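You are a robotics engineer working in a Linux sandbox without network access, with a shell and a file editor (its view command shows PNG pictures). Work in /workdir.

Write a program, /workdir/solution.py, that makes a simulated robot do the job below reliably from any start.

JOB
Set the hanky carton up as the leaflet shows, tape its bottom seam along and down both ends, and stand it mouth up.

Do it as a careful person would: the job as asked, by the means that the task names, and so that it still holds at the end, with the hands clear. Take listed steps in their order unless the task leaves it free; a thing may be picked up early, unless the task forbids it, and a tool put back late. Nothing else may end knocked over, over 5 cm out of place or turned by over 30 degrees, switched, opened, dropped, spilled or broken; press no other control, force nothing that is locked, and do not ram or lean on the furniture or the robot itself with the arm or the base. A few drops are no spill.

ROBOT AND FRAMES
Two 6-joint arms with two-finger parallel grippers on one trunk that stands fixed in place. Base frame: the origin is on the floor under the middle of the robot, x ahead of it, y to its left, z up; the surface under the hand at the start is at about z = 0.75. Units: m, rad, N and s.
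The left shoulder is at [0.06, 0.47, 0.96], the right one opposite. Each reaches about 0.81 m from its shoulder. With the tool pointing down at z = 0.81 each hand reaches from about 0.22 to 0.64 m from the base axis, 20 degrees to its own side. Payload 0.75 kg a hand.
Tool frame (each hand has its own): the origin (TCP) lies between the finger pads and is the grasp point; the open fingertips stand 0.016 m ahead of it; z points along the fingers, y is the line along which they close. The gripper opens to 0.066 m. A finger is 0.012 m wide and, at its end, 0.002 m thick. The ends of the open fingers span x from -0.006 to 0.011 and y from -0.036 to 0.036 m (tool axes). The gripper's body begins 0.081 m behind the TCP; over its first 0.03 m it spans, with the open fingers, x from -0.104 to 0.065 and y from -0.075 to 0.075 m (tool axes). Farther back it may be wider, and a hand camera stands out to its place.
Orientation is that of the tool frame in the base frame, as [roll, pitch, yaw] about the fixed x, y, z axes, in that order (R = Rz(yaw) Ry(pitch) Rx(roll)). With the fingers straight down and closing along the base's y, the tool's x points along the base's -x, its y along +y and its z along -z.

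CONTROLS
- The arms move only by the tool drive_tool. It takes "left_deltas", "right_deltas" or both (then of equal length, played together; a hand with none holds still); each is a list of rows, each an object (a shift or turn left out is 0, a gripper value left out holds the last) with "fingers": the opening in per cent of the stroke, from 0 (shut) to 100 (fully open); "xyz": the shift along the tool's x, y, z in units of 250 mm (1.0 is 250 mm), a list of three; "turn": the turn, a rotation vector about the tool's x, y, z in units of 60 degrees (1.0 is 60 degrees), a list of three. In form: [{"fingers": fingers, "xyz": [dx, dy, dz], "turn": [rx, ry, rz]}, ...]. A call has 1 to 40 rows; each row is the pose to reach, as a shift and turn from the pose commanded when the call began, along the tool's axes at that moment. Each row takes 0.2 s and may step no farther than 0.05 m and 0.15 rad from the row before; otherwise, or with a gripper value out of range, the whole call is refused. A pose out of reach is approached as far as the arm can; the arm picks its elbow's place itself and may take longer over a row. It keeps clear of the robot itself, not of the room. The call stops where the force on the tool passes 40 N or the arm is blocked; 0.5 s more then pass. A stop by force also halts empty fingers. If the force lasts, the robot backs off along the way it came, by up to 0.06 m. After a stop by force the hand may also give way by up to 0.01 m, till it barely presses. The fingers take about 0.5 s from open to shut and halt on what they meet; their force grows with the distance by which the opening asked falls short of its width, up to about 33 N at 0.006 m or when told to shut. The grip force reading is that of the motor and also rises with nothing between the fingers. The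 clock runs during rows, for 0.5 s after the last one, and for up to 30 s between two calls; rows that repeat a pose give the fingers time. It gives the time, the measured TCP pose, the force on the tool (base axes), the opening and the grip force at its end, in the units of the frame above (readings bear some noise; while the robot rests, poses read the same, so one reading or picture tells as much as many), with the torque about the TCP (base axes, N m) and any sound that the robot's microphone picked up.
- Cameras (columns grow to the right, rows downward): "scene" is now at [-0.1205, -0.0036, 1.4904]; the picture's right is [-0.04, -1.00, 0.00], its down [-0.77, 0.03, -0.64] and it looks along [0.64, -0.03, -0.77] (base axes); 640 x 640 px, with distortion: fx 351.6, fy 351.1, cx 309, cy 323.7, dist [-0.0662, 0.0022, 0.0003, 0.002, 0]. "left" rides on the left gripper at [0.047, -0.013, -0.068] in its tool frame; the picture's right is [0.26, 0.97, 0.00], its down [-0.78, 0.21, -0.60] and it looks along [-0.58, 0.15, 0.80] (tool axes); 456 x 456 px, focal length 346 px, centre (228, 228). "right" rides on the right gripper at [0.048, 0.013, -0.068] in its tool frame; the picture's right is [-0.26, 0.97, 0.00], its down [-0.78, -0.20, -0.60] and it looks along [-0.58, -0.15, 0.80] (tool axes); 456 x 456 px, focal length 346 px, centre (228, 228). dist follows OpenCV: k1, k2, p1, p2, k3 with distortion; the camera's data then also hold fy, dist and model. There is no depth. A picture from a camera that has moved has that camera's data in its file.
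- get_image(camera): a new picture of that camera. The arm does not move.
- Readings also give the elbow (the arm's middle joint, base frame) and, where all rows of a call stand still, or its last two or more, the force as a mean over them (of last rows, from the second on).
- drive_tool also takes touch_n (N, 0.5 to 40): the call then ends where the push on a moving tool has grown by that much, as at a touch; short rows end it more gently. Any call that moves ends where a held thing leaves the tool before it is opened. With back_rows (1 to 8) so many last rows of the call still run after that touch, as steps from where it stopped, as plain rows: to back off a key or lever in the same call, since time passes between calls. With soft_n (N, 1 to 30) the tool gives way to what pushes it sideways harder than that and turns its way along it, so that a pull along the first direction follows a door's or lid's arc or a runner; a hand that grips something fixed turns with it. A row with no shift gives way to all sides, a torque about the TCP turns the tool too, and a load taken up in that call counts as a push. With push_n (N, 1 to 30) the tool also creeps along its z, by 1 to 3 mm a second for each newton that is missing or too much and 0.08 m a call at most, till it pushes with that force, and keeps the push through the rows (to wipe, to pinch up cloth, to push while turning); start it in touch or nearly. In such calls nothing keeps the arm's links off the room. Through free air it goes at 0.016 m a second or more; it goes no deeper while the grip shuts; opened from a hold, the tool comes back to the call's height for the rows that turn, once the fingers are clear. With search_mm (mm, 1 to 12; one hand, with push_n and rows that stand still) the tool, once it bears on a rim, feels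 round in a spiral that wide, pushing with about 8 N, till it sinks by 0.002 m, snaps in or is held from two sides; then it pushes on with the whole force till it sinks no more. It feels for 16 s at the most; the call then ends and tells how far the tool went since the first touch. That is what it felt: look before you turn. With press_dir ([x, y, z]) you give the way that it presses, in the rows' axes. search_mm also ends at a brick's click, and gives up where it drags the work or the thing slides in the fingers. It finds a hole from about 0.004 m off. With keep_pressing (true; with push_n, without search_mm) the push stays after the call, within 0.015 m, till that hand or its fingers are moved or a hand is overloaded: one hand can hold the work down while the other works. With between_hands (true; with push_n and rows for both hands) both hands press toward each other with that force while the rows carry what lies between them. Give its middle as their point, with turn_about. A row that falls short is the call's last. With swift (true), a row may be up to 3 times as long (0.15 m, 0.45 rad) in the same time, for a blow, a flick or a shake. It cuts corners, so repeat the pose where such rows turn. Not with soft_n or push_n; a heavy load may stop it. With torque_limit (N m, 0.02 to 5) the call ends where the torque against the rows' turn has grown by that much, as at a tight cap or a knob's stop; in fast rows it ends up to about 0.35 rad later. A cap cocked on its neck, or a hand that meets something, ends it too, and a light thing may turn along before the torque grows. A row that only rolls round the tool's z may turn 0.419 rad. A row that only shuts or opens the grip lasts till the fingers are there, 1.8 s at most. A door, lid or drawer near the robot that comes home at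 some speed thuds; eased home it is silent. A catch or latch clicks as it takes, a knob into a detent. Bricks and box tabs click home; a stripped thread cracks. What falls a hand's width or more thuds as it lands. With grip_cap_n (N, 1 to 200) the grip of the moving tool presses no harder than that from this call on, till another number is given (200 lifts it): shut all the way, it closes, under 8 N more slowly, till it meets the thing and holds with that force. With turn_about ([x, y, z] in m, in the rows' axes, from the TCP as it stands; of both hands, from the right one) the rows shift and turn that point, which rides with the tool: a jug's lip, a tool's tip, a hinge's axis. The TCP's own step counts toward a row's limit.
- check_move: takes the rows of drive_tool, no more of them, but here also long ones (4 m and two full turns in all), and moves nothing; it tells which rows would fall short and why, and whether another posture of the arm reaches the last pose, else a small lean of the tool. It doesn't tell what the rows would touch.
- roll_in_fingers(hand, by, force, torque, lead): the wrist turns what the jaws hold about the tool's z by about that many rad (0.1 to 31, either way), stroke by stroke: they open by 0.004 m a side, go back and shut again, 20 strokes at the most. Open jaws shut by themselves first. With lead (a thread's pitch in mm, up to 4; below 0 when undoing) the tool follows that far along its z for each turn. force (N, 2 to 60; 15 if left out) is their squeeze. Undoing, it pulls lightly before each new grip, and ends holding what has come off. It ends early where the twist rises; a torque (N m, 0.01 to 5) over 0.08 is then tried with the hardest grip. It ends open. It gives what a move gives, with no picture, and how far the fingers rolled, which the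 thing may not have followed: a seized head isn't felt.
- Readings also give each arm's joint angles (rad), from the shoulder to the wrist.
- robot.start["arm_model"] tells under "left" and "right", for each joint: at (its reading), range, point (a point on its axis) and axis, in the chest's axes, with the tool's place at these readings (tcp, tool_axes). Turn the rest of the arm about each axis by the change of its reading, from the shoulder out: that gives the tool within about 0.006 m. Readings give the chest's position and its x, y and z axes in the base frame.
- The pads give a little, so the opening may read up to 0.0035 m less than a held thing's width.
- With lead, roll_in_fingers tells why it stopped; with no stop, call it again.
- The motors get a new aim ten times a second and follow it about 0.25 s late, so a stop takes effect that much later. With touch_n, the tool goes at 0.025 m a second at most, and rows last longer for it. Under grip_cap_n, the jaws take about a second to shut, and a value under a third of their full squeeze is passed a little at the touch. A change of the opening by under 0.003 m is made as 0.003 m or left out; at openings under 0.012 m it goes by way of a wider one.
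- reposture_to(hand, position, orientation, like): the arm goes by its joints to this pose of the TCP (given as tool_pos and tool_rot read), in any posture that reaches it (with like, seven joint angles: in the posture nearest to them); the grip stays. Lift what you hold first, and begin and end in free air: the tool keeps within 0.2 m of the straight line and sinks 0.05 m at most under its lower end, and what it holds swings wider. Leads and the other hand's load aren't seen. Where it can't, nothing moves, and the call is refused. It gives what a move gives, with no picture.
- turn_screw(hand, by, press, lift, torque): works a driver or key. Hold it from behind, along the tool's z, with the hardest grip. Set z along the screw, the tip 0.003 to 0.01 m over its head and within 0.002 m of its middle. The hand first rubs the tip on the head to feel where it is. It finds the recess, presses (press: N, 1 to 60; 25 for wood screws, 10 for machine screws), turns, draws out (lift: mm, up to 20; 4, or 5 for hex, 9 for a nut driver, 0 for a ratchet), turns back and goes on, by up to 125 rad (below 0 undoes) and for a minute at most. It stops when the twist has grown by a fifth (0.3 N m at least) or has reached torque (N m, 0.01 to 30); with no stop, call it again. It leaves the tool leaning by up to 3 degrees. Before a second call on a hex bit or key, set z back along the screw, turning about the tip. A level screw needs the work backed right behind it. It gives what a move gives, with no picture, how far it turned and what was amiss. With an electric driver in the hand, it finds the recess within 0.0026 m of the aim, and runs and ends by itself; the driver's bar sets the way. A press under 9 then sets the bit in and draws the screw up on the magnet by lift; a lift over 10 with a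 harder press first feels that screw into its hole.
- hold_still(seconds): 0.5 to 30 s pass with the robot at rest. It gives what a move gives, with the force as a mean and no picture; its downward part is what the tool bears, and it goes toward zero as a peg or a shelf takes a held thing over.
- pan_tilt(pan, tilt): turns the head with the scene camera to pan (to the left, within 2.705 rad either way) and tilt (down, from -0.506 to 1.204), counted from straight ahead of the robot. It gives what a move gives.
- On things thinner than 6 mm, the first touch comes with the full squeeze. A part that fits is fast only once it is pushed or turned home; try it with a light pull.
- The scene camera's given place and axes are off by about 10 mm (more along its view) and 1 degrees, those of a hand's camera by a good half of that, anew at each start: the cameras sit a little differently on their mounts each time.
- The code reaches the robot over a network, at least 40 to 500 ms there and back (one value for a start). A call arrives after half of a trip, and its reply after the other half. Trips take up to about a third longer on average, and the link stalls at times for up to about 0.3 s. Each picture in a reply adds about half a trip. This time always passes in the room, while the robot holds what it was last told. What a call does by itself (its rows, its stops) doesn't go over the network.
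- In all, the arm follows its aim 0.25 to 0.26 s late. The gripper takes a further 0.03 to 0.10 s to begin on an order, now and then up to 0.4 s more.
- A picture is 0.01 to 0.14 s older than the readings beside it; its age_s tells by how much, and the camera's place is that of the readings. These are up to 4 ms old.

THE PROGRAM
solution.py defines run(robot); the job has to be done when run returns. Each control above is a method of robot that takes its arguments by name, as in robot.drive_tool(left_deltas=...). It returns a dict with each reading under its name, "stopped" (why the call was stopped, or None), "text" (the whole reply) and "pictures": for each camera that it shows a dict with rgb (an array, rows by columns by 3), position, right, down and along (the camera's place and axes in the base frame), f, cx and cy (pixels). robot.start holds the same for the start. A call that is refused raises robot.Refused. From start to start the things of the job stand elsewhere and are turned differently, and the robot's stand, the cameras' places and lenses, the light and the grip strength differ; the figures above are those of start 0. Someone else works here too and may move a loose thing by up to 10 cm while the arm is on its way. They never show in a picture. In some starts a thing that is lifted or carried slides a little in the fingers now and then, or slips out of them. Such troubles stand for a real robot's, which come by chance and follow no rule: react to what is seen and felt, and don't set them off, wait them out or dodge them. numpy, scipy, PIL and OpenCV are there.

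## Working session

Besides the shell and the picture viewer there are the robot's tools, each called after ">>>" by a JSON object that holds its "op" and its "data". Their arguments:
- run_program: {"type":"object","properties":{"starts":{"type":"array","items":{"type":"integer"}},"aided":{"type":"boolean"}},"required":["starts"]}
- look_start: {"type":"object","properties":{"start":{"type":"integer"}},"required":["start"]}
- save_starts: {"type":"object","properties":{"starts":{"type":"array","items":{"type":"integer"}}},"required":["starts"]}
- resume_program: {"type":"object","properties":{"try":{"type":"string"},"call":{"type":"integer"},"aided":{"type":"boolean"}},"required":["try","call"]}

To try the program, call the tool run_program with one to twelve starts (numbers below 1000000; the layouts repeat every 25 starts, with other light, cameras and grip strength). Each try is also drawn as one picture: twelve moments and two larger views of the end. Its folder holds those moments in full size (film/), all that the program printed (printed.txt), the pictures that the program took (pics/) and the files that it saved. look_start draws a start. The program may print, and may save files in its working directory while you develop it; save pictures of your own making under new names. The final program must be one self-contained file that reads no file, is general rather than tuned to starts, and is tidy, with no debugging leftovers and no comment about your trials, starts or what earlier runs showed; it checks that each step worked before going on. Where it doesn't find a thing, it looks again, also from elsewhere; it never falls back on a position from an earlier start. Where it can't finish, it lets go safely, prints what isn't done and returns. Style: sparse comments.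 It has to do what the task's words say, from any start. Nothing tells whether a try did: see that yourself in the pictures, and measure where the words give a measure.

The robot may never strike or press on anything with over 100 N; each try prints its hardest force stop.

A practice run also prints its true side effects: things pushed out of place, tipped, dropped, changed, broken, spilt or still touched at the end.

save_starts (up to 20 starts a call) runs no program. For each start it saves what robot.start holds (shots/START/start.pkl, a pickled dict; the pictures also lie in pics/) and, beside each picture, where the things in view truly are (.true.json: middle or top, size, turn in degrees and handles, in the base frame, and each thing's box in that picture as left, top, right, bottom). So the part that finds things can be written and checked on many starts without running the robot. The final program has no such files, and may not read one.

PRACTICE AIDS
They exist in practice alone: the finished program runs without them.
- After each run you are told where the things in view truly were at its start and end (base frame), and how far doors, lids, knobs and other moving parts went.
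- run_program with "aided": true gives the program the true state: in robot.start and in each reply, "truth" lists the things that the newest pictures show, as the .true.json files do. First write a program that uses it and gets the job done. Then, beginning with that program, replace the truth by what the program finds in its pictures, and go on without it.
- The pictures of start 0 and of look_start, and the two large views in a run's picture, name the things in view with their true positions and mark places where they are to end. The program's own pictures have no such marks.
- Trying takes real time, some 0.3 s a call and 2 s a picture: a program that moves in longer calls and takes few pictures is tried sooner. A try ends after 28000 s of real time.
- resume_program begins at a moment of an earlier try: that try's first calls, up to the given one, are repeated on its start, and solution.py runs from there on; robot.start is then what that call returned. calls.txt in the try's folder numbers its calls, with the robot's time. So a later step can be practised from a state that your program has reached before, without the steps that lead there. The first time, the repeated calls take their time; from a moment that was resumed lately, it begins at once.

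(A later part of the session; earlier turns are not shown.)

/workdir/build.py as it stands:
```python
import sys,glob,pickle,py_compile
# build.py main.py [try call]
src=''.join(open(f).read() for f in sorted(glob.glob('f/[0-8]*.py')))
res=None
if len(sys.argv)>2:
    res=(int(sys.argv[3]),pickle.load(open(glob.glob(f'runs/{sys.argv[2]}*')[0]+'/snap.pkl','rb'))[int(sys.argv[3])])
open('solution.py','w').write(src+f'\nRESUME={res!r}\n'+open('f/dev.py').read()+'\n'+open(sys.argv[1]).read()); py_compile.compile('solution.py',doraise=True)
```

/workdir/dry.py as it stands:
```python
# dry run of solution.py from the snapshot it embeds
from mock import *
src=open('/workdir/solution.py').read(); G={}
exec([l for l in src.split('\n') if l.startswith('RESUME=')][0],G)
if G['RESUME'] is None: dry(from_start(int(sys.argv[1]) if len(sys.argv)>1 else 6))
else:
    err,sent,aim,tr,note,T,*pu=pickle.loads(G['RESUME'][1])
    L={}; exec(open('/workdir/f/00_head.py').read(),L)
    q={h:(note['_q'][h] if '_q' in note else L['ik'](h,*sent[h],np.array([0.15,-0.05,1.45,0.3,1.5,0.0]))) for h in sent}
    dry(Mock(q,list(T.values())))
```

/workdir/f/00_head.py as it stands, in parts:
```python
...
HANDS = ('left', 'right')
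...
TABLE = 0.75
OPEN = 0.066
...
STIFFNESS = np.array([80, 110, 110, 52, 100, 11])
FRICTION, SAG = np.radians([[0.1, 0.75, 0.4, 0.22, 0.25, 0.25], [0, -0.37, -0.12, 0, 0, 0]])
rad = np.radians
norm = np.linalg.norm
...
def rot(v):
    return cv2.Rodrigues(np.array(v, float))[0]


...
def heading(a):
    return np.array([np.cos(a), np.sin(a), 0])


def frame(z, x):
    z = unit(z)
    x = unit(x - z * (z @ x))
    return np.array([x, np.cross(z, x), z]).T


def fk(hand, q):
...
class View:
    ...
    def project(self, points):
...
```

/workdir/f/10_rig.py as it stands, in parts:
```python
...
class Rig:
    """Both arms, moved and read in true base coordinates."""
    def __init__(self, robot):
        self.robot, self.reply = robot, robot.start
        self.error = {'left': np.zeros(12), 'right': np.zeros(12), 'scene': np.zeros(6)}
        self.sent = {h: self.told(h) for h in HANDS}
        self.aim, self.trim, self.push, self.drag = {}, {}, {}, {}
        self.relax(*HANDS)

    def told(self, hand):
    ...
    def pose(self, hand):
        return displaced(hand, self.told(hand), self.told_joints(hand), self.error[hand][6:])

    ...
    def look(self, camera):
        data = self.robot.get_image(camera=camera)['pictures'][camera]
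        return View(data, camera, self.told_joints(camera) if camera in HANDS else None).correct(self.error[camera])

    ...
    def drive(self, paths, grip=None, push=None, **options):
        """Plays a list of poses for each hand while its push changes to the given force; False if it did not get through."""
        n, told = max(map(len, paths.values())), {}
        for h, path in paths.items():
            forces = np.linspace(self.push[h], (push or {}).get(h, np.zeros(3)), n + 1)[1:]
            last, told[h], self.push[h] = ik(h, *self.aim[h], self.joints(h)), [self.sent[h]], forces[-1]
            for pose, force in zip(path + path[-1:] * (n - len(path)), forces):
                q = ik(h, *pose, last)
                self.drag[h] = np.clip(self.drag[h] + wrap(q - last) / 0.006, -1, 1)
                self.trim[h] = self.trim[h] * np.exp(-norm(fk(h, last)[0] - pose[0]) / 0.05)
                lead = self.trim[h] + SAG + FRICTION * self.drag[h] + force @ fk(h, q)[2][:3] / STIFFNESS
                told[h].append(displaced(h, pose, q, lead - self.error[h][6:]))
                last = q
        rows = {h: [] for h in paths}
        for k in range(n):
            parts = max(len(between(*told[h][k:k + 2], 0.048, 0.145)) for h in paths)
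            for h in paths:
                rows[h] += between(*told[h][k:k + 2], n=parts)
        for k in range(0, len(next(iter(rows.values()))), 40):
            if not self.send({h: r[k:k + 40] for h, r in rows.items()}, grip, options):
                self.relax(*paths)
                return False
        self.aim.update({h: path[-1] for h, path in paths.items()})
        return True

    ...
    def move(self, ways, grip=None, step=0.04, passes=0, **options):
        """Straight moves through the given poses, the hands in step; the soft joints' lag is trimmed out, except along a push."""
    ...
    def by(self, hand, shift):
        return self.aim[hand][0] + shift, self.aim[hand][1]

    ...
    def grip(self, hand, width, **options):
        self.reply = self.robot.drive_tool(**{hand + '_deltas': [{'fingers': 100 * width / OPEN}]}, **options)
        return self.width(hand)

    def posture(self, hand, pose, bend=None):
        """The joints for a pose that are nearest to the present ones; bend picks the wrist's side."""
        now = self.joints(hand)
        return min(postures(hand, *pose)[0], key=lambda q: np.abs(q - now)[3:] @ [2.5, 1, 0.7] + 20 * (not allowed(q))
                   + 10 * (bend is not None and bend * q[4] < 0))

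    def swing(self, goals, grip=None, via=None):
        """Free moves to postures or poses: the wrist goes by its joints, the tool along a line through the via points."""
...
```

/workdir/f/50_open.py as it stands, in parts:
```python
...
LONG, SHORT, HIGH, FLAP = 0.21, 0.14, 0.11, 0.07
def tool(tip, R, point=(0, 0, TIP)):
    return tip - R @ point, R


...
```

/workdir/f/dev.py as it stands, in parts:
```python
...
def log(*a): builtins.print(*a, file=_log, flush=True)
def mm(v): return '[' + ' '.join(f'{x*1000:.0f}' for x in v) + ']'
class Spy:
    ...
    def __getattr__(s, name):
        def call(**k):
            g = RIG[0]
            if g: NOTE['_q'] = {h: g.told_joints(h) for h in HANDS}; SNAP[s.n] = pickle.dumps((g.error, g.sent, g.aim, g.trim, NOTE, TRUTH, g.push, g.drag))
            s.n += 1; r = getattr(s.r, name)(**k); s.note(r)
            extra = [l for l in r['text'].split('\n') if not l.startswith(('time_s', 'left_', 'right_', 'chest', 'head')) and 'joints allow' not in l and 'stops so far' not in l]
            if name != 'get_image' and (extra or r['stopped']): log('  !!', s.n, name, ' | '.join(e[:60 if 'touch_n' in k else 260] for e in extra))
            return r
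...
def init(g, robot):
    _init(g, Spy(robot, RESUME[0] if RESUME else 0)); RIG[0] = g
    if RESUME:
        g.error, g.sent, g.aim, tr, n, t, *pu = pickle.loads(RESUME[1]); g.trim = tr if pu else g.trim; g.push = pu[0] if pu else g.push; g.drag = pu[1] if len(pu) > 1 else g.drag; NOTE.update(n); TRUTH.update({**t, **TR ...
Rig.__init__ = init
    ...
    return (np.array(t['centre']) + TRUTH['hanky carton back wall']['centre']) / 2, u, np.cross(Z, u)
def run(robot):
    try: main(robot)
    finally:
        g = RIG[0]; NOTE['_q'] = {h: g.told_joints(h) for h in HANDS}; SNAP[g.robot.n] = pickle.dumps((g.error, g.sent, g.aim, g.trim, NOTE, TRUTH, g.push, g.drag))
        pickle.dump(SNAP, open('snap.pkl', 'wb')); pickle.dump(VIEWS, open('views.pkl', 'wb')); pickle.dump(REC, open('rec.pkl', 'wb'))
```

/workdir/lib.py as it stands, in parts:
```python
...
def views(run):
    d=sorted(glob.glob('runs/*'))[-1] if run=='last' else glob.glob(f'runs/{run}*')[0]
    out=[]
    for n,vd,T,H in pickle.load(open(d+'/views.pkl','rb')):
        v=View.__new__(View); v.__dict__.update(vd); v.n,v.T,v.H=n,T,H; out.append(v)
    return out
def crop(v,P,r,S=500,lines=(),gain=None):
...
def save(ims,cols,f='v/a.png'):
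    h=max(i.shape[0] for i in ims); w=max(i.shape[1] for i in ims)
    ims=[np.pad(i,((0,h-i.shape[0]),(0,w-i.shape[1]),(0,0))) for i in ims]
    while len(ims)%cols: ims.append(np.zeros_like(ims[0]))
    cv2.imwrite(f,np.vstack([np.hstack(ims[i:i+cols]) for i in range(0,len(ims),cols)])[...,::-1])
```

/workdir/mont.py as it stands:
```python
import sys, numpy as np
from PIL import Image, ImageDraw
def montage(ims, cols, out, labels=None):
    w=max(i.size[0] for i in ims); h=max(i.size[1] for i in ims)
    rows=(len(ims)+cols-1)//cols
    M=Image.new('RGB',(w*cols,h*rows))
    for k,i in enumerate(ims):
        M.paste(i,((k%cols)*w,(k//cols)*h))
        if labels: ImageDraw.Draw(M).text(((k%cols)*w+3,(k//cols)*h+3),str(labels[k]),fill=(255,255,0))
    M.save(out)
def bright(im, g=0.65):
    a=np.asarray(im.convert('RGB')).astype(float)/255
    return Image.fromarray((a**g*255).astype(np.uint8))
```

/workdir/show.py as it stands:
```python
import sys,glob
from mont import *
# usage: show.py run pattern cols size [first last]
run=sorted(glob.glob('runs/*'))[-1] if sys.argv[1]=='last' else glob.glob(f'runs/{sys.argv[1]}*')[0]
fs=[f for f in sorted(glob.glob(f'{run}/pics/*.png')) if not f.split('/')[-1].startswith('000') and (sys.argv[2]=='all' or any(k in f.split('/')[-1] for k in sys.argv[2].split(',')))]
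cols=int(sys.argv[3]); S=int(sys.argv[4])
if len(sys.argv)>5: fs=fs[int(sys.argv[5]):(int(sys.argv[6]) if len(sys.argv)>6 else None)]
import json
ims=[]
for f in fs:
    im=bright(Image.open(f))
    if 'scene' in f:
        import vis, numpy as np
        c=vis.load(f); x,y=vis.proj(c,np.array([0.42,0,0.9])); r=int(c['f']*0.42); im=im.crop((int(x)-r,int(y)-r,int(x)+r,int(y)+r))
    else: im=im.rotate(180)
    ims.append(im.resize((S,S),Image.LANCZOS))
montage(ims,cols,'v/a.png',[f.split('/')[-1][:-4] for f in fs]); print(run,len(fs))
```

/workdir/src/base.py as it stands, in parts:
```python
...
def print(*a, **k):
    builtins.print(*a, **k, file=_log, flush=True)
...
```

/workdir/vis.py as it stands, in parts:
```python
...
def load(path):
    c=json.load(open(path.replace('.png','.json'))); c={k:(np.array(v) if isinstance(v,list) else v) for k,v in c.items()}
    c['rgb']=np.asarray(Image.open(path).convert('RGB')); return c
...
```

```bash
cd /workdir; python3 -c "
import json
d=json.load(open('shots/6/pics/000_scene.true.json'))
for t in (d if isinstance(d,list) else d['things']): print(t)
"; ls v; cat runs/013*/log.txt | cut -c1-220 | tail -40
```

```text
{'name': 'hanky carton', 'centre': [0.466, 0.077, 0.751], 'size': [0.21, 0.11, 0.003], 'yaw': -97.0, 'tilt': 0, 'foot_top_z': [0.75, 0.753]}
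{'name': 'hanky carton left bottom flap', 'centre': [0.384, 0.123, 0.757], 'handles': [[0.355, 0.104, 0.758]], 'moves': 'turns', 'axis': [-0.13, -0.99, 0.03], 'pivot': [0.42, 0.119, 0.757], 'now': 0.0, 'shut_open': [90.0, 0.0], 'box': [206, 333, 257, 358]}
{'name': 'hanky carton back bottom flap', 'centre': [0.359, -0.05, 0.76], 'handles': [[0.328, -0.08, 0.76]], 'moves': 'turns', 'axis': [-0.13, -0.99, 0.0], 'pivot': [0.394, -0.055, 0.76], 'now': 0.0, 'shut_open': [90.0, 0.0], 'box': [257, 330, 333, 355]}
{'name': 'hanky carton front bottom flap', 'centre': [0.377, 0.089, 0.751], 'handles': [[0.354, 0.126, 0.751]], 'moves': 'turns', 'axis': [0.13, 0.99, 0.0], 'pivot': [0.412, 0.084, 0.751], 'now': 0.0, 'shut_open': [90.0, 0.0], 'box': [207, 335, 282, 360]}
{'name': 'hanky carton left wall', 'centre': [0.471, 0.112, 0.757], 'moves': 'turns', 'axis': [-0.99, 0.13, 0.0], 'pivot': [0.462, 0.043, 0.758], 'now': 2.0, 'shut_open': [90.0, 0.0], 'box': [209, 304, 259, 337]}
{'name': 'hanky carton back wall', 'centre': [0.449, -0.062, 0.76], 'moves': 'turns', 'axis': [-0.99, 0.13, 0.0], 'pivot': [0.435, -0.166, 0.758], 'now': 178.0, 'shut_open': [90.0, 0.0], 'box': [257, 300, 332, 334]}
{'name': 'hanky carton left top flap', 'centre': [0.557, 0.101, 0.757], 'handles': [[0.584, 0.098, 0.757]], 'moves': 'turns', 'axis': [0.13, 0.99, -0.03], 'pivot': [0.522, 0.106, 0.757], 'now': 0.0, 'shut_open': [90.0, 0.0], 'box': [214, 287, 259, 309]}
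{'name': 'hanky carton back top flap', 'centre': [0.538, -0.073, 0.76], 'handles': [[0.565, -0.076, 0.76]], 'moves': 'turns', 'axis': [0.13, 0.99, 0.0], 'pivot': [0.503, -0.069, 0.76], 'now': 0.0, 'shut_open': [90.0, 0.0], 'box': [260, 283, 327, 303]}
{'name': 'blue tape gun', 'centre': [0.466, -0.352, 0.779], 'size': [0.307, 0.125, 0.058], 'yaw': 8.0, 'tilt': 0, 'foot_top_z': [0.75, 0.808], 'handles': [[0.376, -0.383, 0.779]], 'box': [362, 251, 424, 335]}
{'name': 'marker pen', 'centre': [0.605, 0.375, 0.759], 'size': [0.135, 0.02, 0.018], 'yaw': 7.0, 'tilt': 0, 'foot_top_z': [0.75, 0.768], 'box': [147, 290, 154, 318]}
{'name': 'new tape roll', 'centre': [0.605, 0.465, 0.774], 'size': [0.103, 0.103, 0.048], 'yaw': -90.0, 'tilt': 0, 'foot_top_z': [0.75, 0.798], 'box': [99, 283, 139, 319]}
a.png
b.png
ba_018_start3.pkl
ba_018_start6.pkl
[33.2] r p=[414 -89 977] e=[ -8  -2 -28] F=[ 1  1 -7] w=21
[34.8] r p=[426 -84 974] e=[ -7   2 -24] F=[ 4  3 -6] w=22
[37.6] r p=[428 -86 947] e=[-4  1 29] F=[1 1 0] w=22
   !! stopped in row 2 (right hand): the force on the tool changed
   gun pred centre [ 0.465 -0.094  0.918] handle [ 0.402 -0.086  0.988] true [0.467, -0.085, 0.918] [[0.401, -0.081, 0.986]] -4.0 89 ['blue tape gun', 'new tape roll']
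[38.4] r p=[432 -82 939] e=[ 4  4 22] F=[-1  0 10] w=22
   gun pred centre [ 0.471 -0.089  0.912] handle [ 0.403 -0.083  0.979] true [0.473, -0.08, 0.915] [[0.402, -0.078, 0.977]] -2.0 90 ['blue tape gun', 'new tape roll']
[40.3] r p=[400 -80 930] e=[ 7  1 14] F=[4 1 5] w=23
   gun pred centre [ 0.439 -0.088  0.904] handle [ 0.371 -0.081  0.97 ] true [0.444, -0.079, 0.91] [[0.368, -0.076, 0.966]] -2.0 89 ['blue tape gun', 'new tape roll']
[42.1] r p=[363 -74 930] e=[ 5  2 13] F=[2 2 4] w=23
   gun pred centre [ 0.402 -0.082  0.903] handle [ 0.335 -0.075  0.97 ] true [0.408, -0.073, 0.91] [[0.332, -0.07, 0.966]] -2.0 90 ['blue tape gun', 'new tape roll']
[44.4] r p=[355 -80 971] e=[ -3  -3 -16] F=[ 0  1 -5] w=22
   gun pred centre [ 0.391 -0.089  0.94 ] handle [ 0.331 -0.079  1.013] true [0.394, -0.08, 0.939] [[0.329, -0.076, 1.009]] -3.0 90 ['blue tape gun', 'new tape roll']
[47.1] r p=[ 561 -107  975] e=[ 1 -4 -7] F=[-6 -2 -5] w=22
[49.7] r p=[ 561 -106  943] e=[ 1 -3 40] F=[-2  0 -1] w=22
   !! stopped in row 2 (right hand): the force on the tool changed
   gun pred centre [ 0.559 -0.11   0.895] handle [ 0.578 -0.112  0.988] true [0.558, -0.106, 0.889] [[0.572, -0.11, 0.983]] 168.0 91 ['blue tape gun', 'new tape roll']
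[50.5] r p=[ 563 -103  932] e=[ 2  3 19] F=[2 0 5] w=22
   gun pred centre [ 0.559 -0.106  0.884] handle [ 0.581 -0.111  0.977] true [0.556, -0.103, 0.878] [[0.579, -0.109, 0.97]] 169.0 91 ['blue tape gun', 'new tape roll']
[52.3] r p=[ 529 -100  919] e=[3 1 6] F=[6 2 5] w=23
   gun pred centre [ 0.524 -0.104  0.872] handle [ 0.549 -0.108  0.963] true [0.517, -0.099, 0.867] [[0.55, -0.106, 0.956]] 170.0 91 ['blue tape gun', 'new tape roll']
[54.2] r p=[493 -96 918] e=[2 1 5] F=[5 2 5] w=23
   gun pred centre [ 0.488 -0.099  0.871] handle [ 0.513 -0.103  0.962] true [0.481, -0.094, 0.867] [[0.514, -0.101, 0.956]] 170.0 91 ['blue tape gun', 'new tape roll']
[56.6] r p=[488 -97 963] e=[ -3   0 -20] F=[ 0  2 -7] w=22
   gun pred centre [ 0.486 -0.101  0.916] handle [ 0.506 -0.102  1.008] true [0.483, -0.098, 0.909] [[0.502, -0.099, 1.003]] 176.0 90 ['blue tape gun', 'new tape roll']
```

```bash
cd /workdir; ls runs/012*/pics runs/013*/pics runs/011*/pics; python3 show.py 014 all 4 380; cp v/a.png v/b.png; python3 show.py 012 all 4 380
```

```text
runs/011_start6/pics:
000_left.json
000_left.png
000_right.json
000_right.png
000_scene.json
000_scene.png
006_scene.json
006_scene.png
010_scene.json
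010_scene.png
013_scene.json
013_scene.png
016_scene.json
016_scene.png
019_scene.json
019_scene.png
022_scene.json
022_scene.png
025_scene.json
025_scene.png
033_scene.json
033_scene.png
036_scene.json
036_scene.png

runs/012_start6/pics:
000_left.json
000_left.png
000_right.json
000_right.png
000_scene.json
000_scene.png
002_right.json
002_right.png
005_right.json
005_right.png
007_right.json
007_right.png
011_right.json
011_right.png
013_right.json
013_right.png
014_scene.json
014_scene.png
021_right.json
021_right.png
022_left.json
022_left.png
024_right.json
024_right.png
025_left.json
025_left.png
027_right.json
027_right.png
029_left.json
029_left.png
031_right.json
031_right.png
032_left.json
032_left.png
034_right.json
034_right.png
035_left.json
035_left.png
036_scene.json
036_scene.png

runs/013_start6/pics:
038_scene.json
038_scene.png
039_scene.json
039_scene.png
045_left.json
045_left.png
047_left.json
047_left.png
049_left.json
049_left.png
052_left.json
052_left.png
053_scene.json
053_scene.png
058_left.json
058_left.png
060_left.json
060_left.png
062_left.json
062_left.png
065_left.json
065_left.png
066_scene.json
066_scene.png
runs/014_start6 9
runs/012_start6 17
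```

View /workdir/v/b.png

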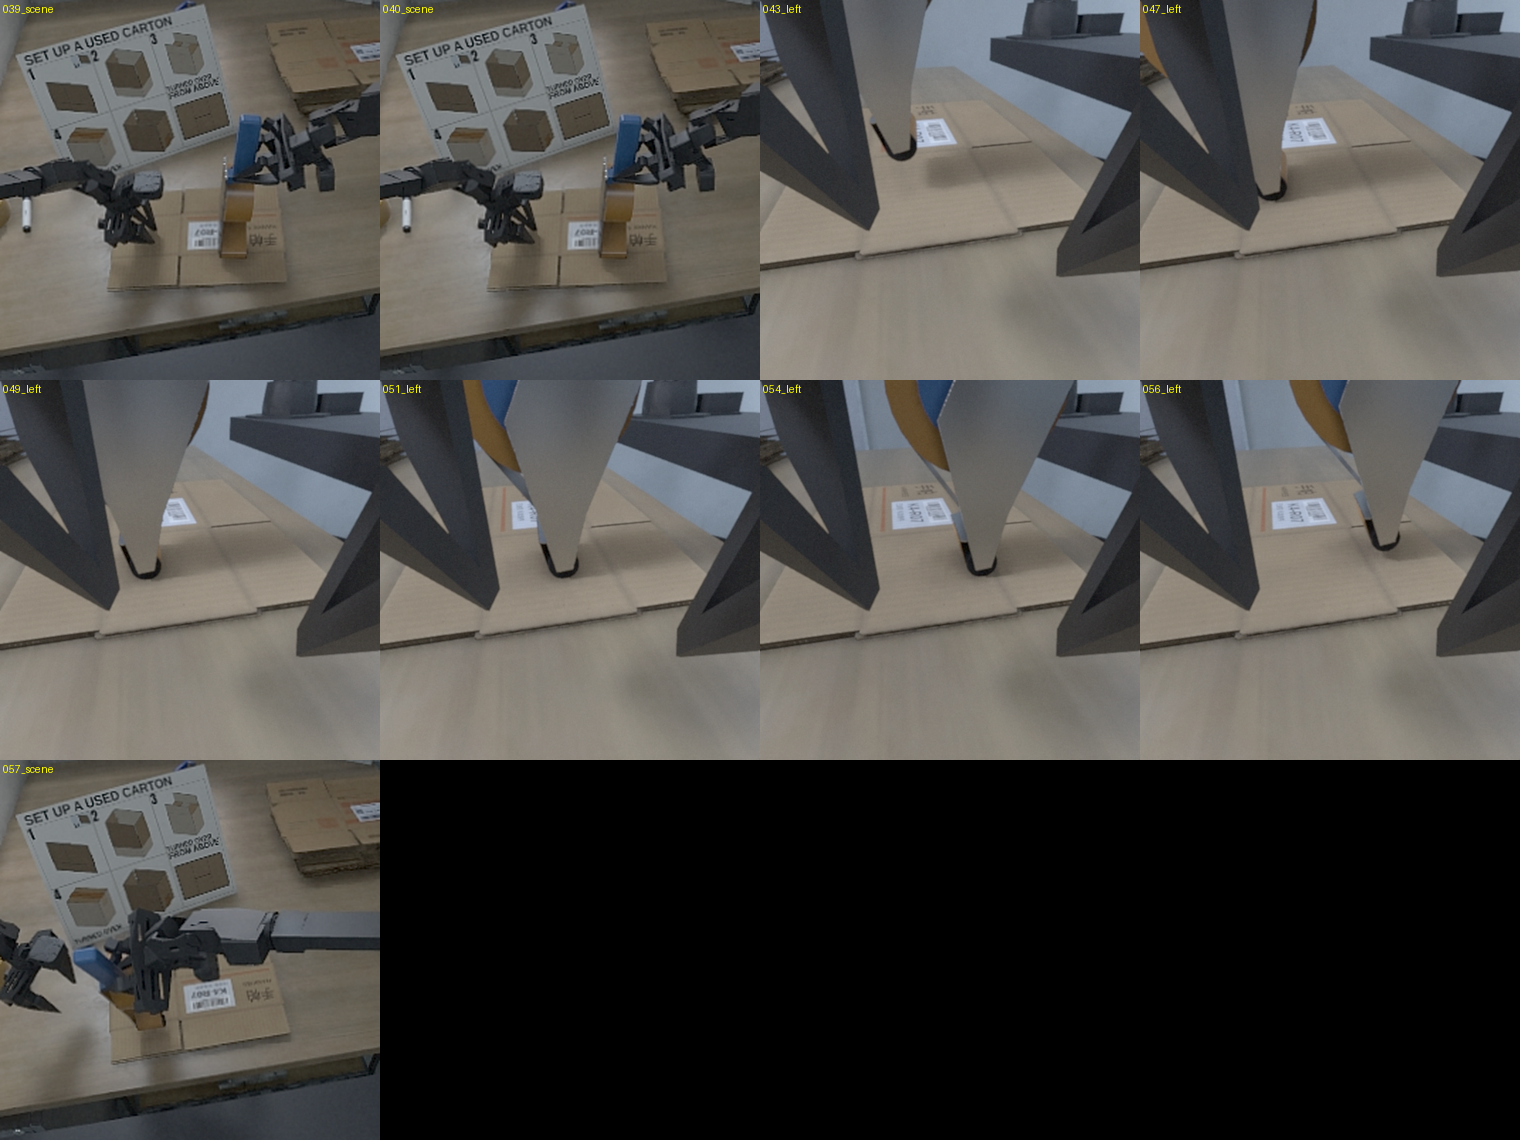

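```bash
cd /workdir; python3 - <<'E'
from PIL import Image
import numpy as np
from mont import *
fs=['runs/012_start6/pics/%s.png'%n for n in ('002_right','005_right','007_right','011_right','022_left','032_left')]
ims=[bright(Image.open(f)).rotate(180).resize((620,620),Image.LANCZOS) for f in fs]
montage(ims,3,'v/a.png',[f[-13:-4] for f in fs])
E
```

```text
(no output)
```

View /workdir/v/a.png

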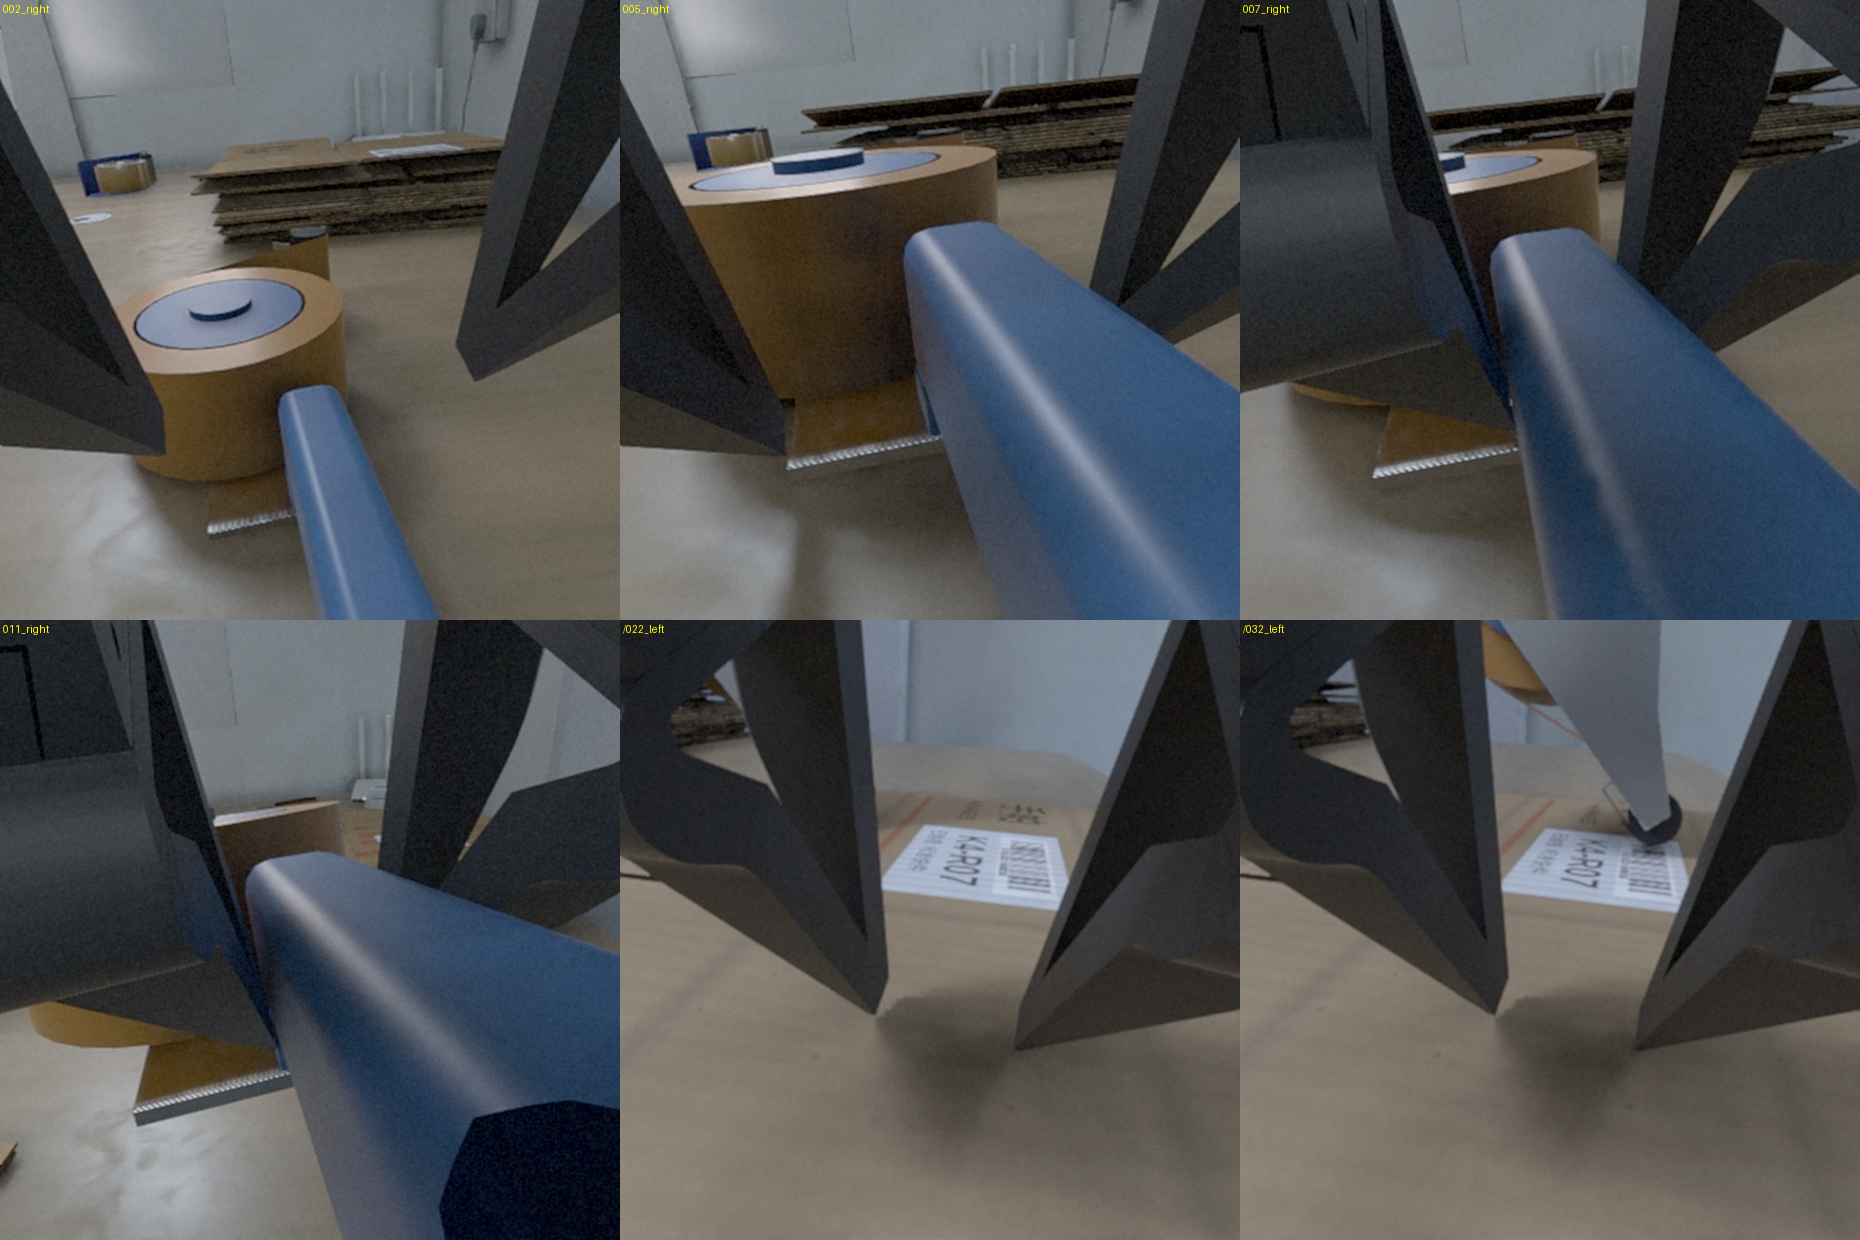

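```bash
cd /workdir; python3 - <<'E'
from lib import *
vs=views('019')
O=np.array([0.466,-0.352,0.779])+rot(Z*rad(8))@[0.035,0.0095,0]
P=O+rot(Z*rad(8))@[0.08,-0.04,0.02]
out=[]
for v in vs:
    uv=v.project(P); d=norm(v.p-P)
    if 20<uv[0]<v.rgb.shape[1]-20 and 20<uv[1]<v.rgb.shape[0]-20: print(v.n,v.name,d,uv); out.append((d,v))
out.sort(key=lambda a:a[0])
save([crop(v,P,346*0.09/d,500) for d,v in out[:3]],3)
E
```

```text
6 left 0.6657483426548259 [ 82.46  124.205]
10 right 0.46501891233930376 [417.845 209.601]
15 left 0.7354539802446519 [419.481 368.137]
21 left 0.9176177729878591 [411.863 267.781]
24 left 0.8406687889493811 [245.141 175.595]
27 scene 1.049821369071929 [398.663 274.899]
28 scene 1.0559759053802957 [399.254 279.742]
32 scene 1.0559759053802957 [399.254 279.742]
42 scene 1.0559759053802957 [399.254 279.742]
54 scene 1.0560103733155966 [399.287 279.745]
61 scene 1.0559759731066698 [399.256 279.747]
```

View /workdir/v/a.png

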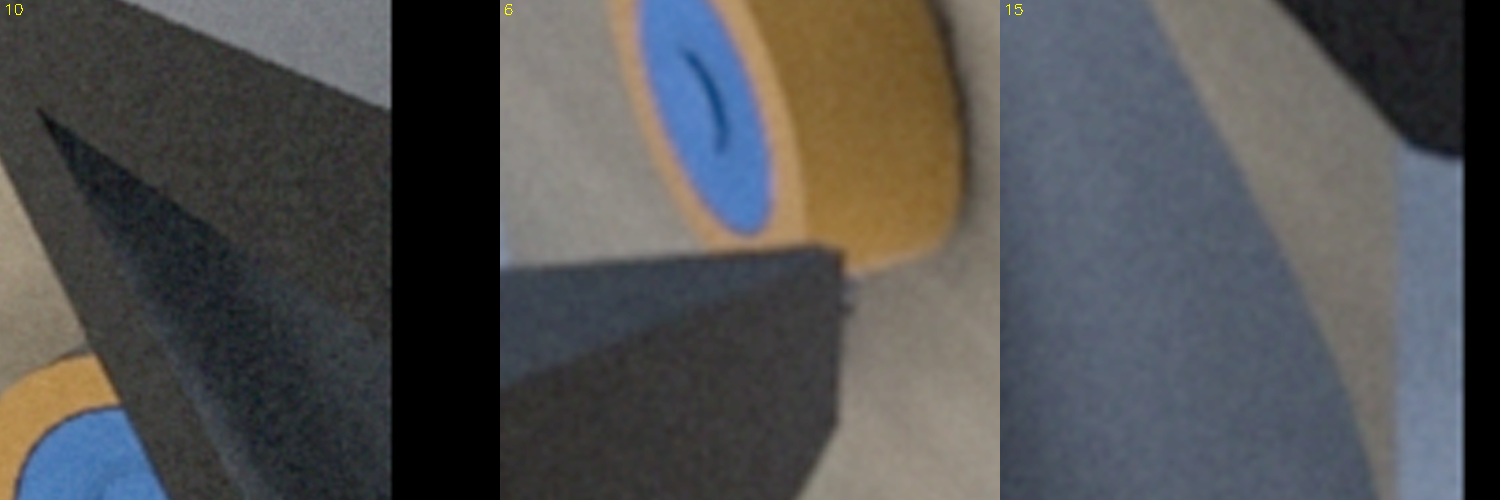

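```bash
cd /workdir; for r in 003 004 005 006; do echo $r $(ls runs/$r*/pics/*.png | xargs -n1 basename | grep -v ^000 | sed 's/.png//'); done; python3 show.py 003 all 6 250
```

```text
003 003_right 006_right 008_right 010_right 013_right 015_right 017_right 018_scene
004 002_right 004_right 007_right 009_right 011_right 015_right 018_right 020_right
005 005_right 007_right 008_scene 010_right 011_left 014_right 015_scene 019_right 021_right 023_right 026_scene
006 006_scene 007_right 008_left 010_right 012_right 017_scene 021_scene 025_scene 028_scene 030_scene
runs/003_start1 8
```

View /workdir/v/a.png

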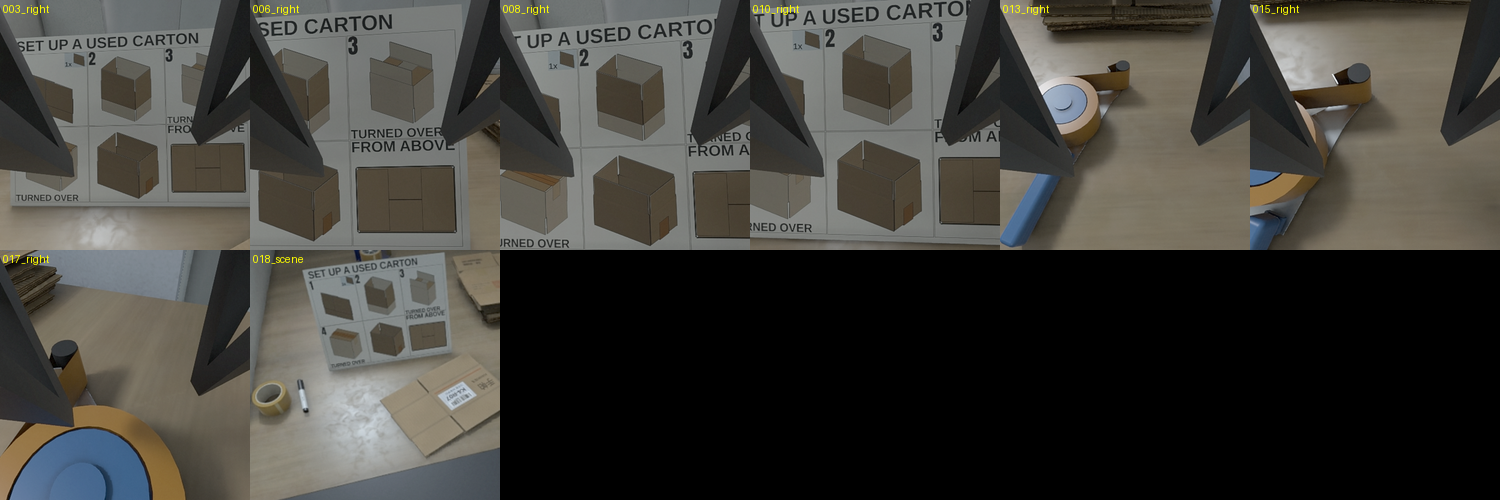

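```bash
cd /workdir; python3 - <<'E'
from PIL import Image
import numpy as np, glob
from mont import *
fs=['runs/003_start1/pics/015_right.png']+sorted(glob.glob('runs/004_start1/pics/0*_right.png'))[1:]
ims=[bright(Image.open(f)).rotate(180).resize((400,400),Image.LANCZOS) for f in fs]
ims[0]=bright(Image.open(fs[0])).rotate(180).crop((80,60,280,260)).resize((400,400),Image.LANCZOS)
montage(ims,5,'v/a.png',[f[-13:-4] for f in fs])
E
```

```text
(no output)
```

View /workdir/v/a.png

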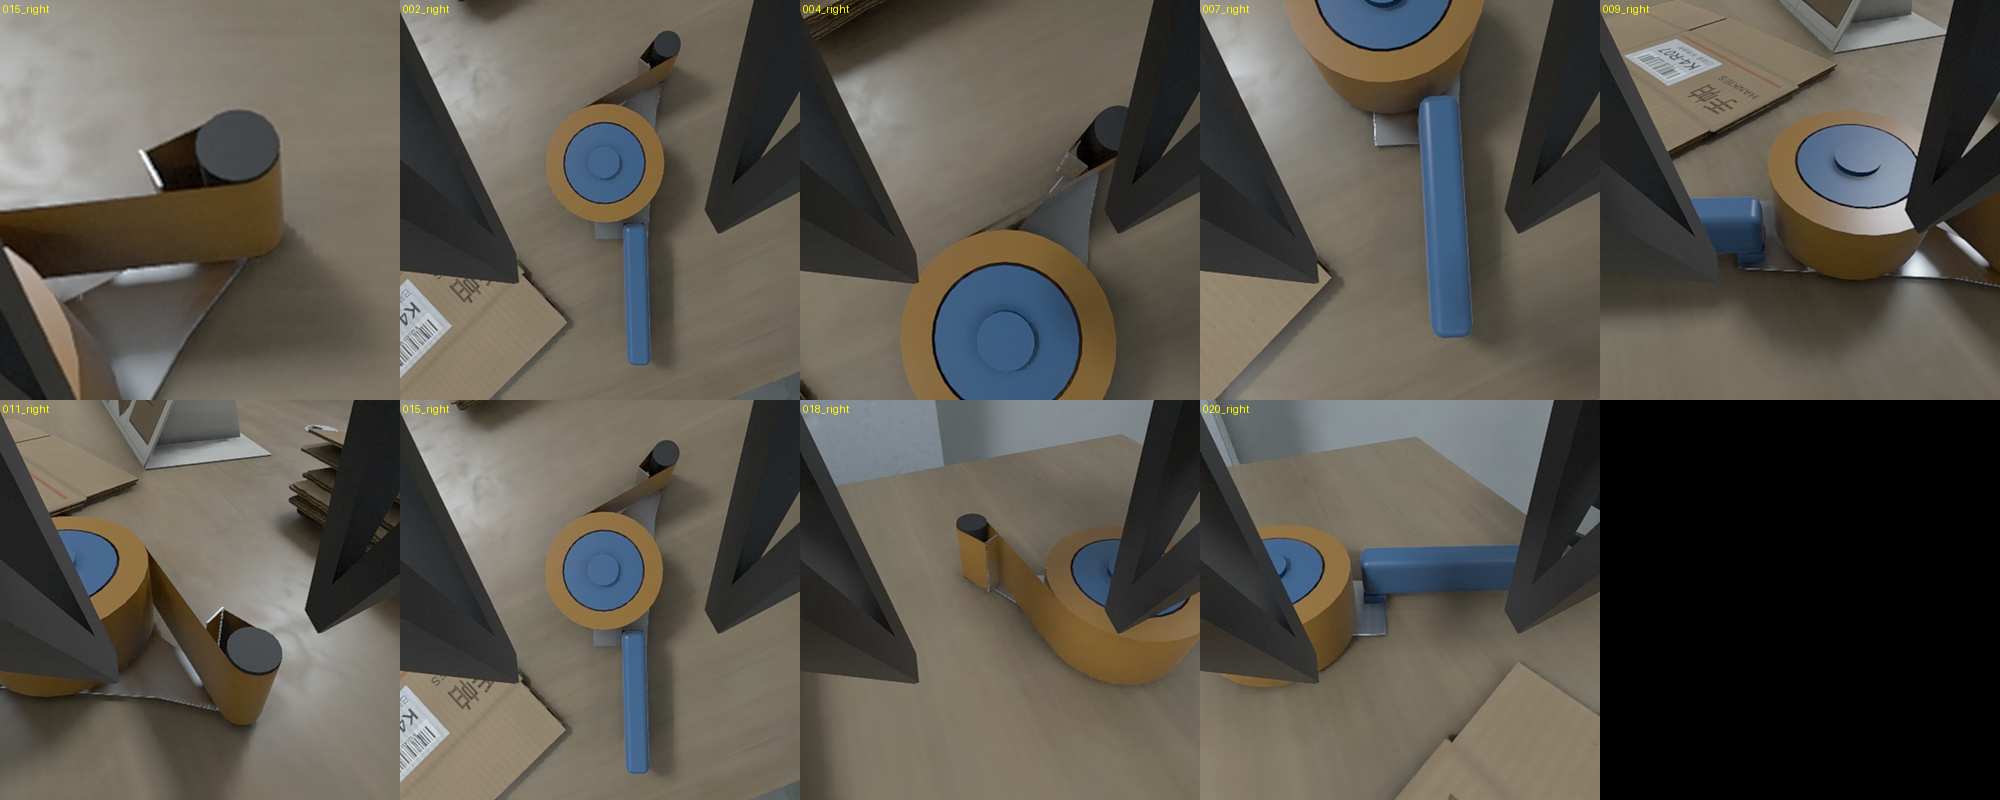

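```bash
cd /workdir; python3 - <<'E'
s=open('f/10_rig.py').read()
s=s.replace("""        self.aim, self.trim, self.push, self.drag = {}, {}, {}, {}
""","""        self.aim, self.trim, self.push, self.drag = {}, {}, {}, {}
        self.load = {h: (0, np.zeros(3), np.zeros(3)) for h in HANDS}
""")
s=s.replace("""                lead = self.trim[h] + SAG + FRICTION * self.drag[h] + force @ fk(h, q)[2][:3] / STIFFNESS
""","""                weight, middle, nose = self.load[h]
                wrench = np.r_[force + weight * Z, np.cross(pose[1] @ nose, force) + np.cross(pose[1] @ middle, weight * Z)]
                lead = self.trim[h] + SAG + FRICTION * self.drag[h] + wrench @ fk(h, q)[2] / STIFFNESS
""")
open('f/10_rig.py','w').write(s)
s=open('f/dev.py').read()
s=s.replace("NOTE, TRUTH, g.push, g.drag))","NOTE, TRUTH, g.push, g.drag, g.load))").replace("g.drag = pu[1] if len(pu) > 1 else g.drag;","g.drag = pu[1] if len(pu) > 1 else g.drag; g.load = pu[2] if len(pu) > 2 else g.load;")
s=s.replace("def run(robot):","""def true_gun():
    t = TRUTH['blue tape gun']; G = rot(Z * rad(t['yaw']))
    return np.array(t['centre']) + G @ [0.035, 0.0095, 0], G
def standing():
    t = TRUTH['hanky carton back wall']; u = heading(rad(TRUTH['hanky carton']['yaw'])); c = np.array(t['centre']) - 0.0715 * np.cross(Z, u); c[2] = TABLE; return c, u
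def run(robot):""")
open('f/dev.py','w').write(s)
E
cat > f/60_tape.py <<'E'


# ---------------------------------------------------------------- taping

ROLLER, ROLLER_R = np.array([0.1055, -0.06, 0]), 0.012
HANDLE = np.array([-0.08, -0.026, -0.004])
LID = TABLE + FLAP + HIGH + 0.003


def in_gun(tilt):
    return frame([np.sin(rad(tilt)), 0, -np.cos(rad(tilt))], -X)


def gun_axes(lean, travel):
    """The gun upright on its roller, its handle leaning ahead by so many degrees."""
    return frame(np.cross(Z, travel), -travel * np.sin(rad(lean)) - Z * np.cos(rad(lean)))


def take_gun(rig, origin, G):
    p, R = origin + G @ HANDLE, G @ in_gun(30)
    before = (p - 0.05 * R[:, 2] + 0.03 * Z, R)
    rig.swing({'right': before}, OPEN, {'right': [np.r_[before[0][:2], 1.02]]})
    rig.move({'right': (p, R)}, step=0.02, passes=1)
    rig.grip('right', 0)
    held = in_gun(38).T
    rig.load['right'] = (3.5, held @ -HANDLE, held @ (ROLLER - HANDLE))
    rig.move({'right': rig.by('right', 0.15 * Z)}, step=0.02)


def gun_at(roller, lean, travel):
    G = gun_axes(lean, travel)
    return roller + G @ (HANDLE - ROLLER), G @ in_gun(38)
E
cat > m/a.py <<'E'
def gunlog(g):
    p,R=g.pose('right'); G=R@in_gun(38).T; O=p-G@HANDLE; t=TRUTH['blue tape gun']
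    log('   gun: centre off',mm((np.array(t['centre'])-(O+G@[-0.035,-0.0095,0]))@G),'handle off',mm((np.array(t['handles'][0])-(O+G@[-0.1287,-0.0258,0]))@G),t['tilt'],[n for n in TRUTH if 'tape' in n or 'strip' in n][2:])
def main(robot):
    g=Rig(robot); g.look('scene')
    c,u=standing(); t=-u; top=c+(LID-TABLE)*Z
    take_gun(g,*true_gun()); g.look('scene'); gunlog(g)
    R=frame(u*np.cos(rad(42))-Z*np.sin(rad(42)),Z)
    g.move({'left':tool(top+0.07*t+0.07*Z,R)},OPEN,passes=1)
    g.move({'left':tool(top+0.07*t+0.004*Z,R)},step=0.01,push={'left':-8*Z})
    g.look('scene')
    c,u=standing(); t=-u; top=c+(LID-TABLE)*Z
    W=top-t*(LONG/2+0.003+ROLLER_R)
    a=gun_at(W-0.04*t-0.045*Z,-50,t)
    g.swing({'right':g.posture('right',a)},via={'right':[a[0]+0.05*Z]})
    g.move({'right':a},passes=1); g.look('scene'); gunlog(g)
    for F in (3,8):
        g.move({'right':gun_at(W-0.045*Z,-50,t)},step=0.01)
        g.move({'right':gun_at(W-0.045*Z,-50,t)},push={'right':F*t}); g.look('scene'); gunlog(g)
        g.move({'right':gun_at(W-0.02*Z,-50,t)},step=0.006,push={'right':F*t})
        g.move({'right':gun_at(W-0.03*t-0.01*Z,-50,t)},step=0.01); g.look('scene'); g.look('right'); gunlog(g)
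E
python3 build.py m/a.py 027 108 && V=1 python3 dry.py | tail -30; cat mock.py | head -60
```

```text
call 1 right p=[ 0.401 -0.372  0.844] q=[ 0.33  0.05  2.45 -0.61  0.14  0.81] margin=188 [] 
call 2 right p=[ 0.422 -0.372  0.768] q=[ 0.31  0.36  2.38 -2.49  0.13  2.69] margin=326 ['1:jump0.6'] 
call 3 right p=[ 0.419 -0.372  0.778] q=[ 0.3   0.32  2.4  -2.49  0.11  2.69] margin=332 [] 
call 4 right p=[ 0.419 -0.372  0.778] q=[ 0.3   0.32  2.4  -2.49  0.11  2.69] margin=332 [] 
call 5 right p=[ 0.433 -0.367  0.942] q=[ 0.31 -0.13  2.25 -0.18  0.44  0.36] margin=292 ['1:jump0.7', '2:jump0.6'] 
call 6 left p=[0.375 0.084 1.015] q=[0.7  0.1  1.84 0.87 0.64 2.04] margin=124 [] 
call 7 left p=[0.377 0.083 1.019] q=[0.7  0.09 1.83 0.87 0.64 2.04] margin=192 [] 
call 8 left p=[0.37  0.091 0.91 ] q=[0.7  0.26 1.98 1.14 0.51 1.71] margin=198 [] 
call 9 right p=[ 0.484 -0.306  0.99 ] q=[ 0.09  0.03  2.25 -1.28 -0.7  -1.21] margin=292 ['8:jump1.0', '9:jump1.5'] 
call 10 right p=[ 0.484 -0.306  0.99 ] q=[ 0.09  0.03  2.25 -1.28 -0.7  -1.21] margin=292 [] 
call 11 right p=[ 0.476 -0.309  0.983] q=[ 0.09  0.02  2.28 -1.29 -0.69 -1.2 ] margin=299 [] 
call 12 right p=[ 0.468 -0.269  0.994] q=[ 0.23 -0.01  2.28 -1.14 -0.59 -1.27] margin=298 [] 
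call 13 right p=[ 0.464 -0.263  0.976] q=[ 0.24  0.03  2.28 -1.16 -0.6  -1.24] margin=301 [] 
call 14 right p=[ 0.467 -0.261  1.024] q=[ 0.25 -0.06  2.23 -1.28 -0.56 -1.09] margin=288 [] 
call 15 right p=[ 0.478 -0.297  1.029] q=[ 0.13 -0.07  2.21 -1.42 -0.63 -1.01] margin=282 [] 
call 16 right p=[ 0.469 -0.269  0.979] q=[ 0.23  0.03  2.28 -1.14 -0.59 -1.28] margin=291 [] 
call 17 right p=[ 0.457 -0.251  0.991] q=[ 0.27  0.    2.29 -1.15 -0.61 -1.21] margin=301 [] 
call 18 right p=[ 0.462 -0.248  1.024] q=[ 0.29 -0.06  2.23 -1.25 -0.55 -1.08] margin=288 [] 
call 19 right p=[ 0.479 -0.296  1.03 ] q=[ 0.14 -0.07  2.21 -1.4  -0.62 -1.03] margin=282 [] 
import numpy as np, sys, pickle, json, os, glob
from scipy.spatial.transform import Rotation as Rot
K={'np':np}; exec(open('/workdir/src/kin.py').read(),K); fk,ik,LIM=K['fk'],K['ik'],K['LIMITS']
PICS=pickle.load(open('/workdir/shots/6/start.pkl','rb'))['pictures']
class Refused(Exception): pass
class Mock:
    Refused=Refused
    def __init__(s,q,truth=None,script=None):
        s.q={h:np.array(v,float) for h,v in q.items()}; s.w={h:0.066 for h in q}; s.t=0; s.truth=truth or []; s.n=0
        s.cmd={h:fk(h,s.q[h])[:2] for h in q}; s.start=s.reply(); s.script=script; s.trace=[]
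    def reply(s):
        r={'time_s':s.t,'stopped':None,'text':'','truth':s.truth,'pictures':PICS}
        for h in s.q:
            p,R=s.cmd[h]; r[h+'_tool_pos']=list(p); r[h+'_tool_rot']=list(Rot.from_matrix(R).as_euler('xyz')); r[h+'_force']=[0,0,0]; r[h+'_wrist_torque']=[0,0,0]
            r[h+'_width']=s.w[h]; r[h+'_joint angles']=list(np.insert(s.q[h],2,0)); r[h+'_gripper_force']=0
        return r
    def drive_tool(s,left_deltas=None,right_deltas=None,**kw):
        s.n+=1
        for h,rows in (('left',left_deltas),('right',right_deltas)):
            if not rows: continue
            p0,R0=s.cmd[h]; bad=[]; last=(p0,R0); worst=1
            for i,row in enumerate(rows):
                p=p0+R0@np.array(row.get('xyz',[0,0,0]))*0.25; R=R0@Rot.from_rotvec(np.array(row.get('turn',[0,0,0]))*np.pi/3).as_matrix()
                if np.linalg.norm(p-last[0])>0.05 or Rot.from_matrix(R@last[1].T).magnitude()>0.15: bad.append(f'{i}:step')
                last=(p,R)
                q,m=ik(h,p,R,s.q[h])
                for j in (3,5): q[j]+=2*np.pi*np.round((s.q[h][j]-q[j])/(2*np.pi))
                if m<0.003: bad.append(f'{i}:reach{m*1000:.0f}')
                for j in range(6):
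                    if not LIM[j,0]<q[j]<LIM[j,1]: bad.append(f'{i}:q{j}={q[j]:.2f}')
                if np.abs(q-s.q[h]).max()>0.6: bad.append(f'{i}:jump{np.abs(q-s.q[h]).max():.1f}')
                s.q[h]=q; worst=min(worst,m); s.trace.append((h,q.copy()))
                if 'fingers' in row: s.w[h]=row['fingers']*0.00066
            s.cmd[h]=last
            if bad or os.environ.get('V'): print(f'call {s.n} {h} p={last[0].round(3)} q={s.q[h].round(2)} margin={worst*1000:.0f}',bad[:2],bad[-1:] if len(bad)>2 else '')
        s.t+=0.5+0.2*len(left_deltas or right_deltas)
        if s.script: s.script(s)
        return s.reply()
    def get_image(s,camera): return s.reply()
    def hold_still(s,seconds): return s.reply()
    def reposture_to(s,hand,position,orientation,like):
        print('REPOSTURE',s.n,hand); s.q[hand]=np.delete(like,2); s.cmd[hand]=fk(hand,s.q[hand])[:2]; return s.reply()
    def pan_tilt(s,**k): return s.reply()
def last_q(run):
    rec=pickle.load(open(glob.glob(f'/workdir/runs/{run}*')[0]+'/rec.pkl','rb')); q={}
    for r in rec: q[r[0]]=np.delete(r[6],2)
    return q
def dry(m,patch=None):
    os.makedirs('/tmp/dry',exist_ok=True); os.chdir('/tmp/dry'); G={}; exec(open('/workdir/solution.py').read(),G); G['fit_errors']=lambda v:(G['RIG'][0].error,0,0); G.update(patch(G) if patch else {}); G['run'](m); return G

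def from_start(n):
    st=pickle.load(open(f'/workdir/shots/{n}/start.pkl','rb')); tr=json.load(open(glob.glob(f'/workdir/shots/{n}/pics/*scene*.true.json')[0]))
    return Mock({h:np.delete(st[h+'_joint angles'],2) for h in ('left','right')},tr if isinstance(tr,list) else tr['things'])
```

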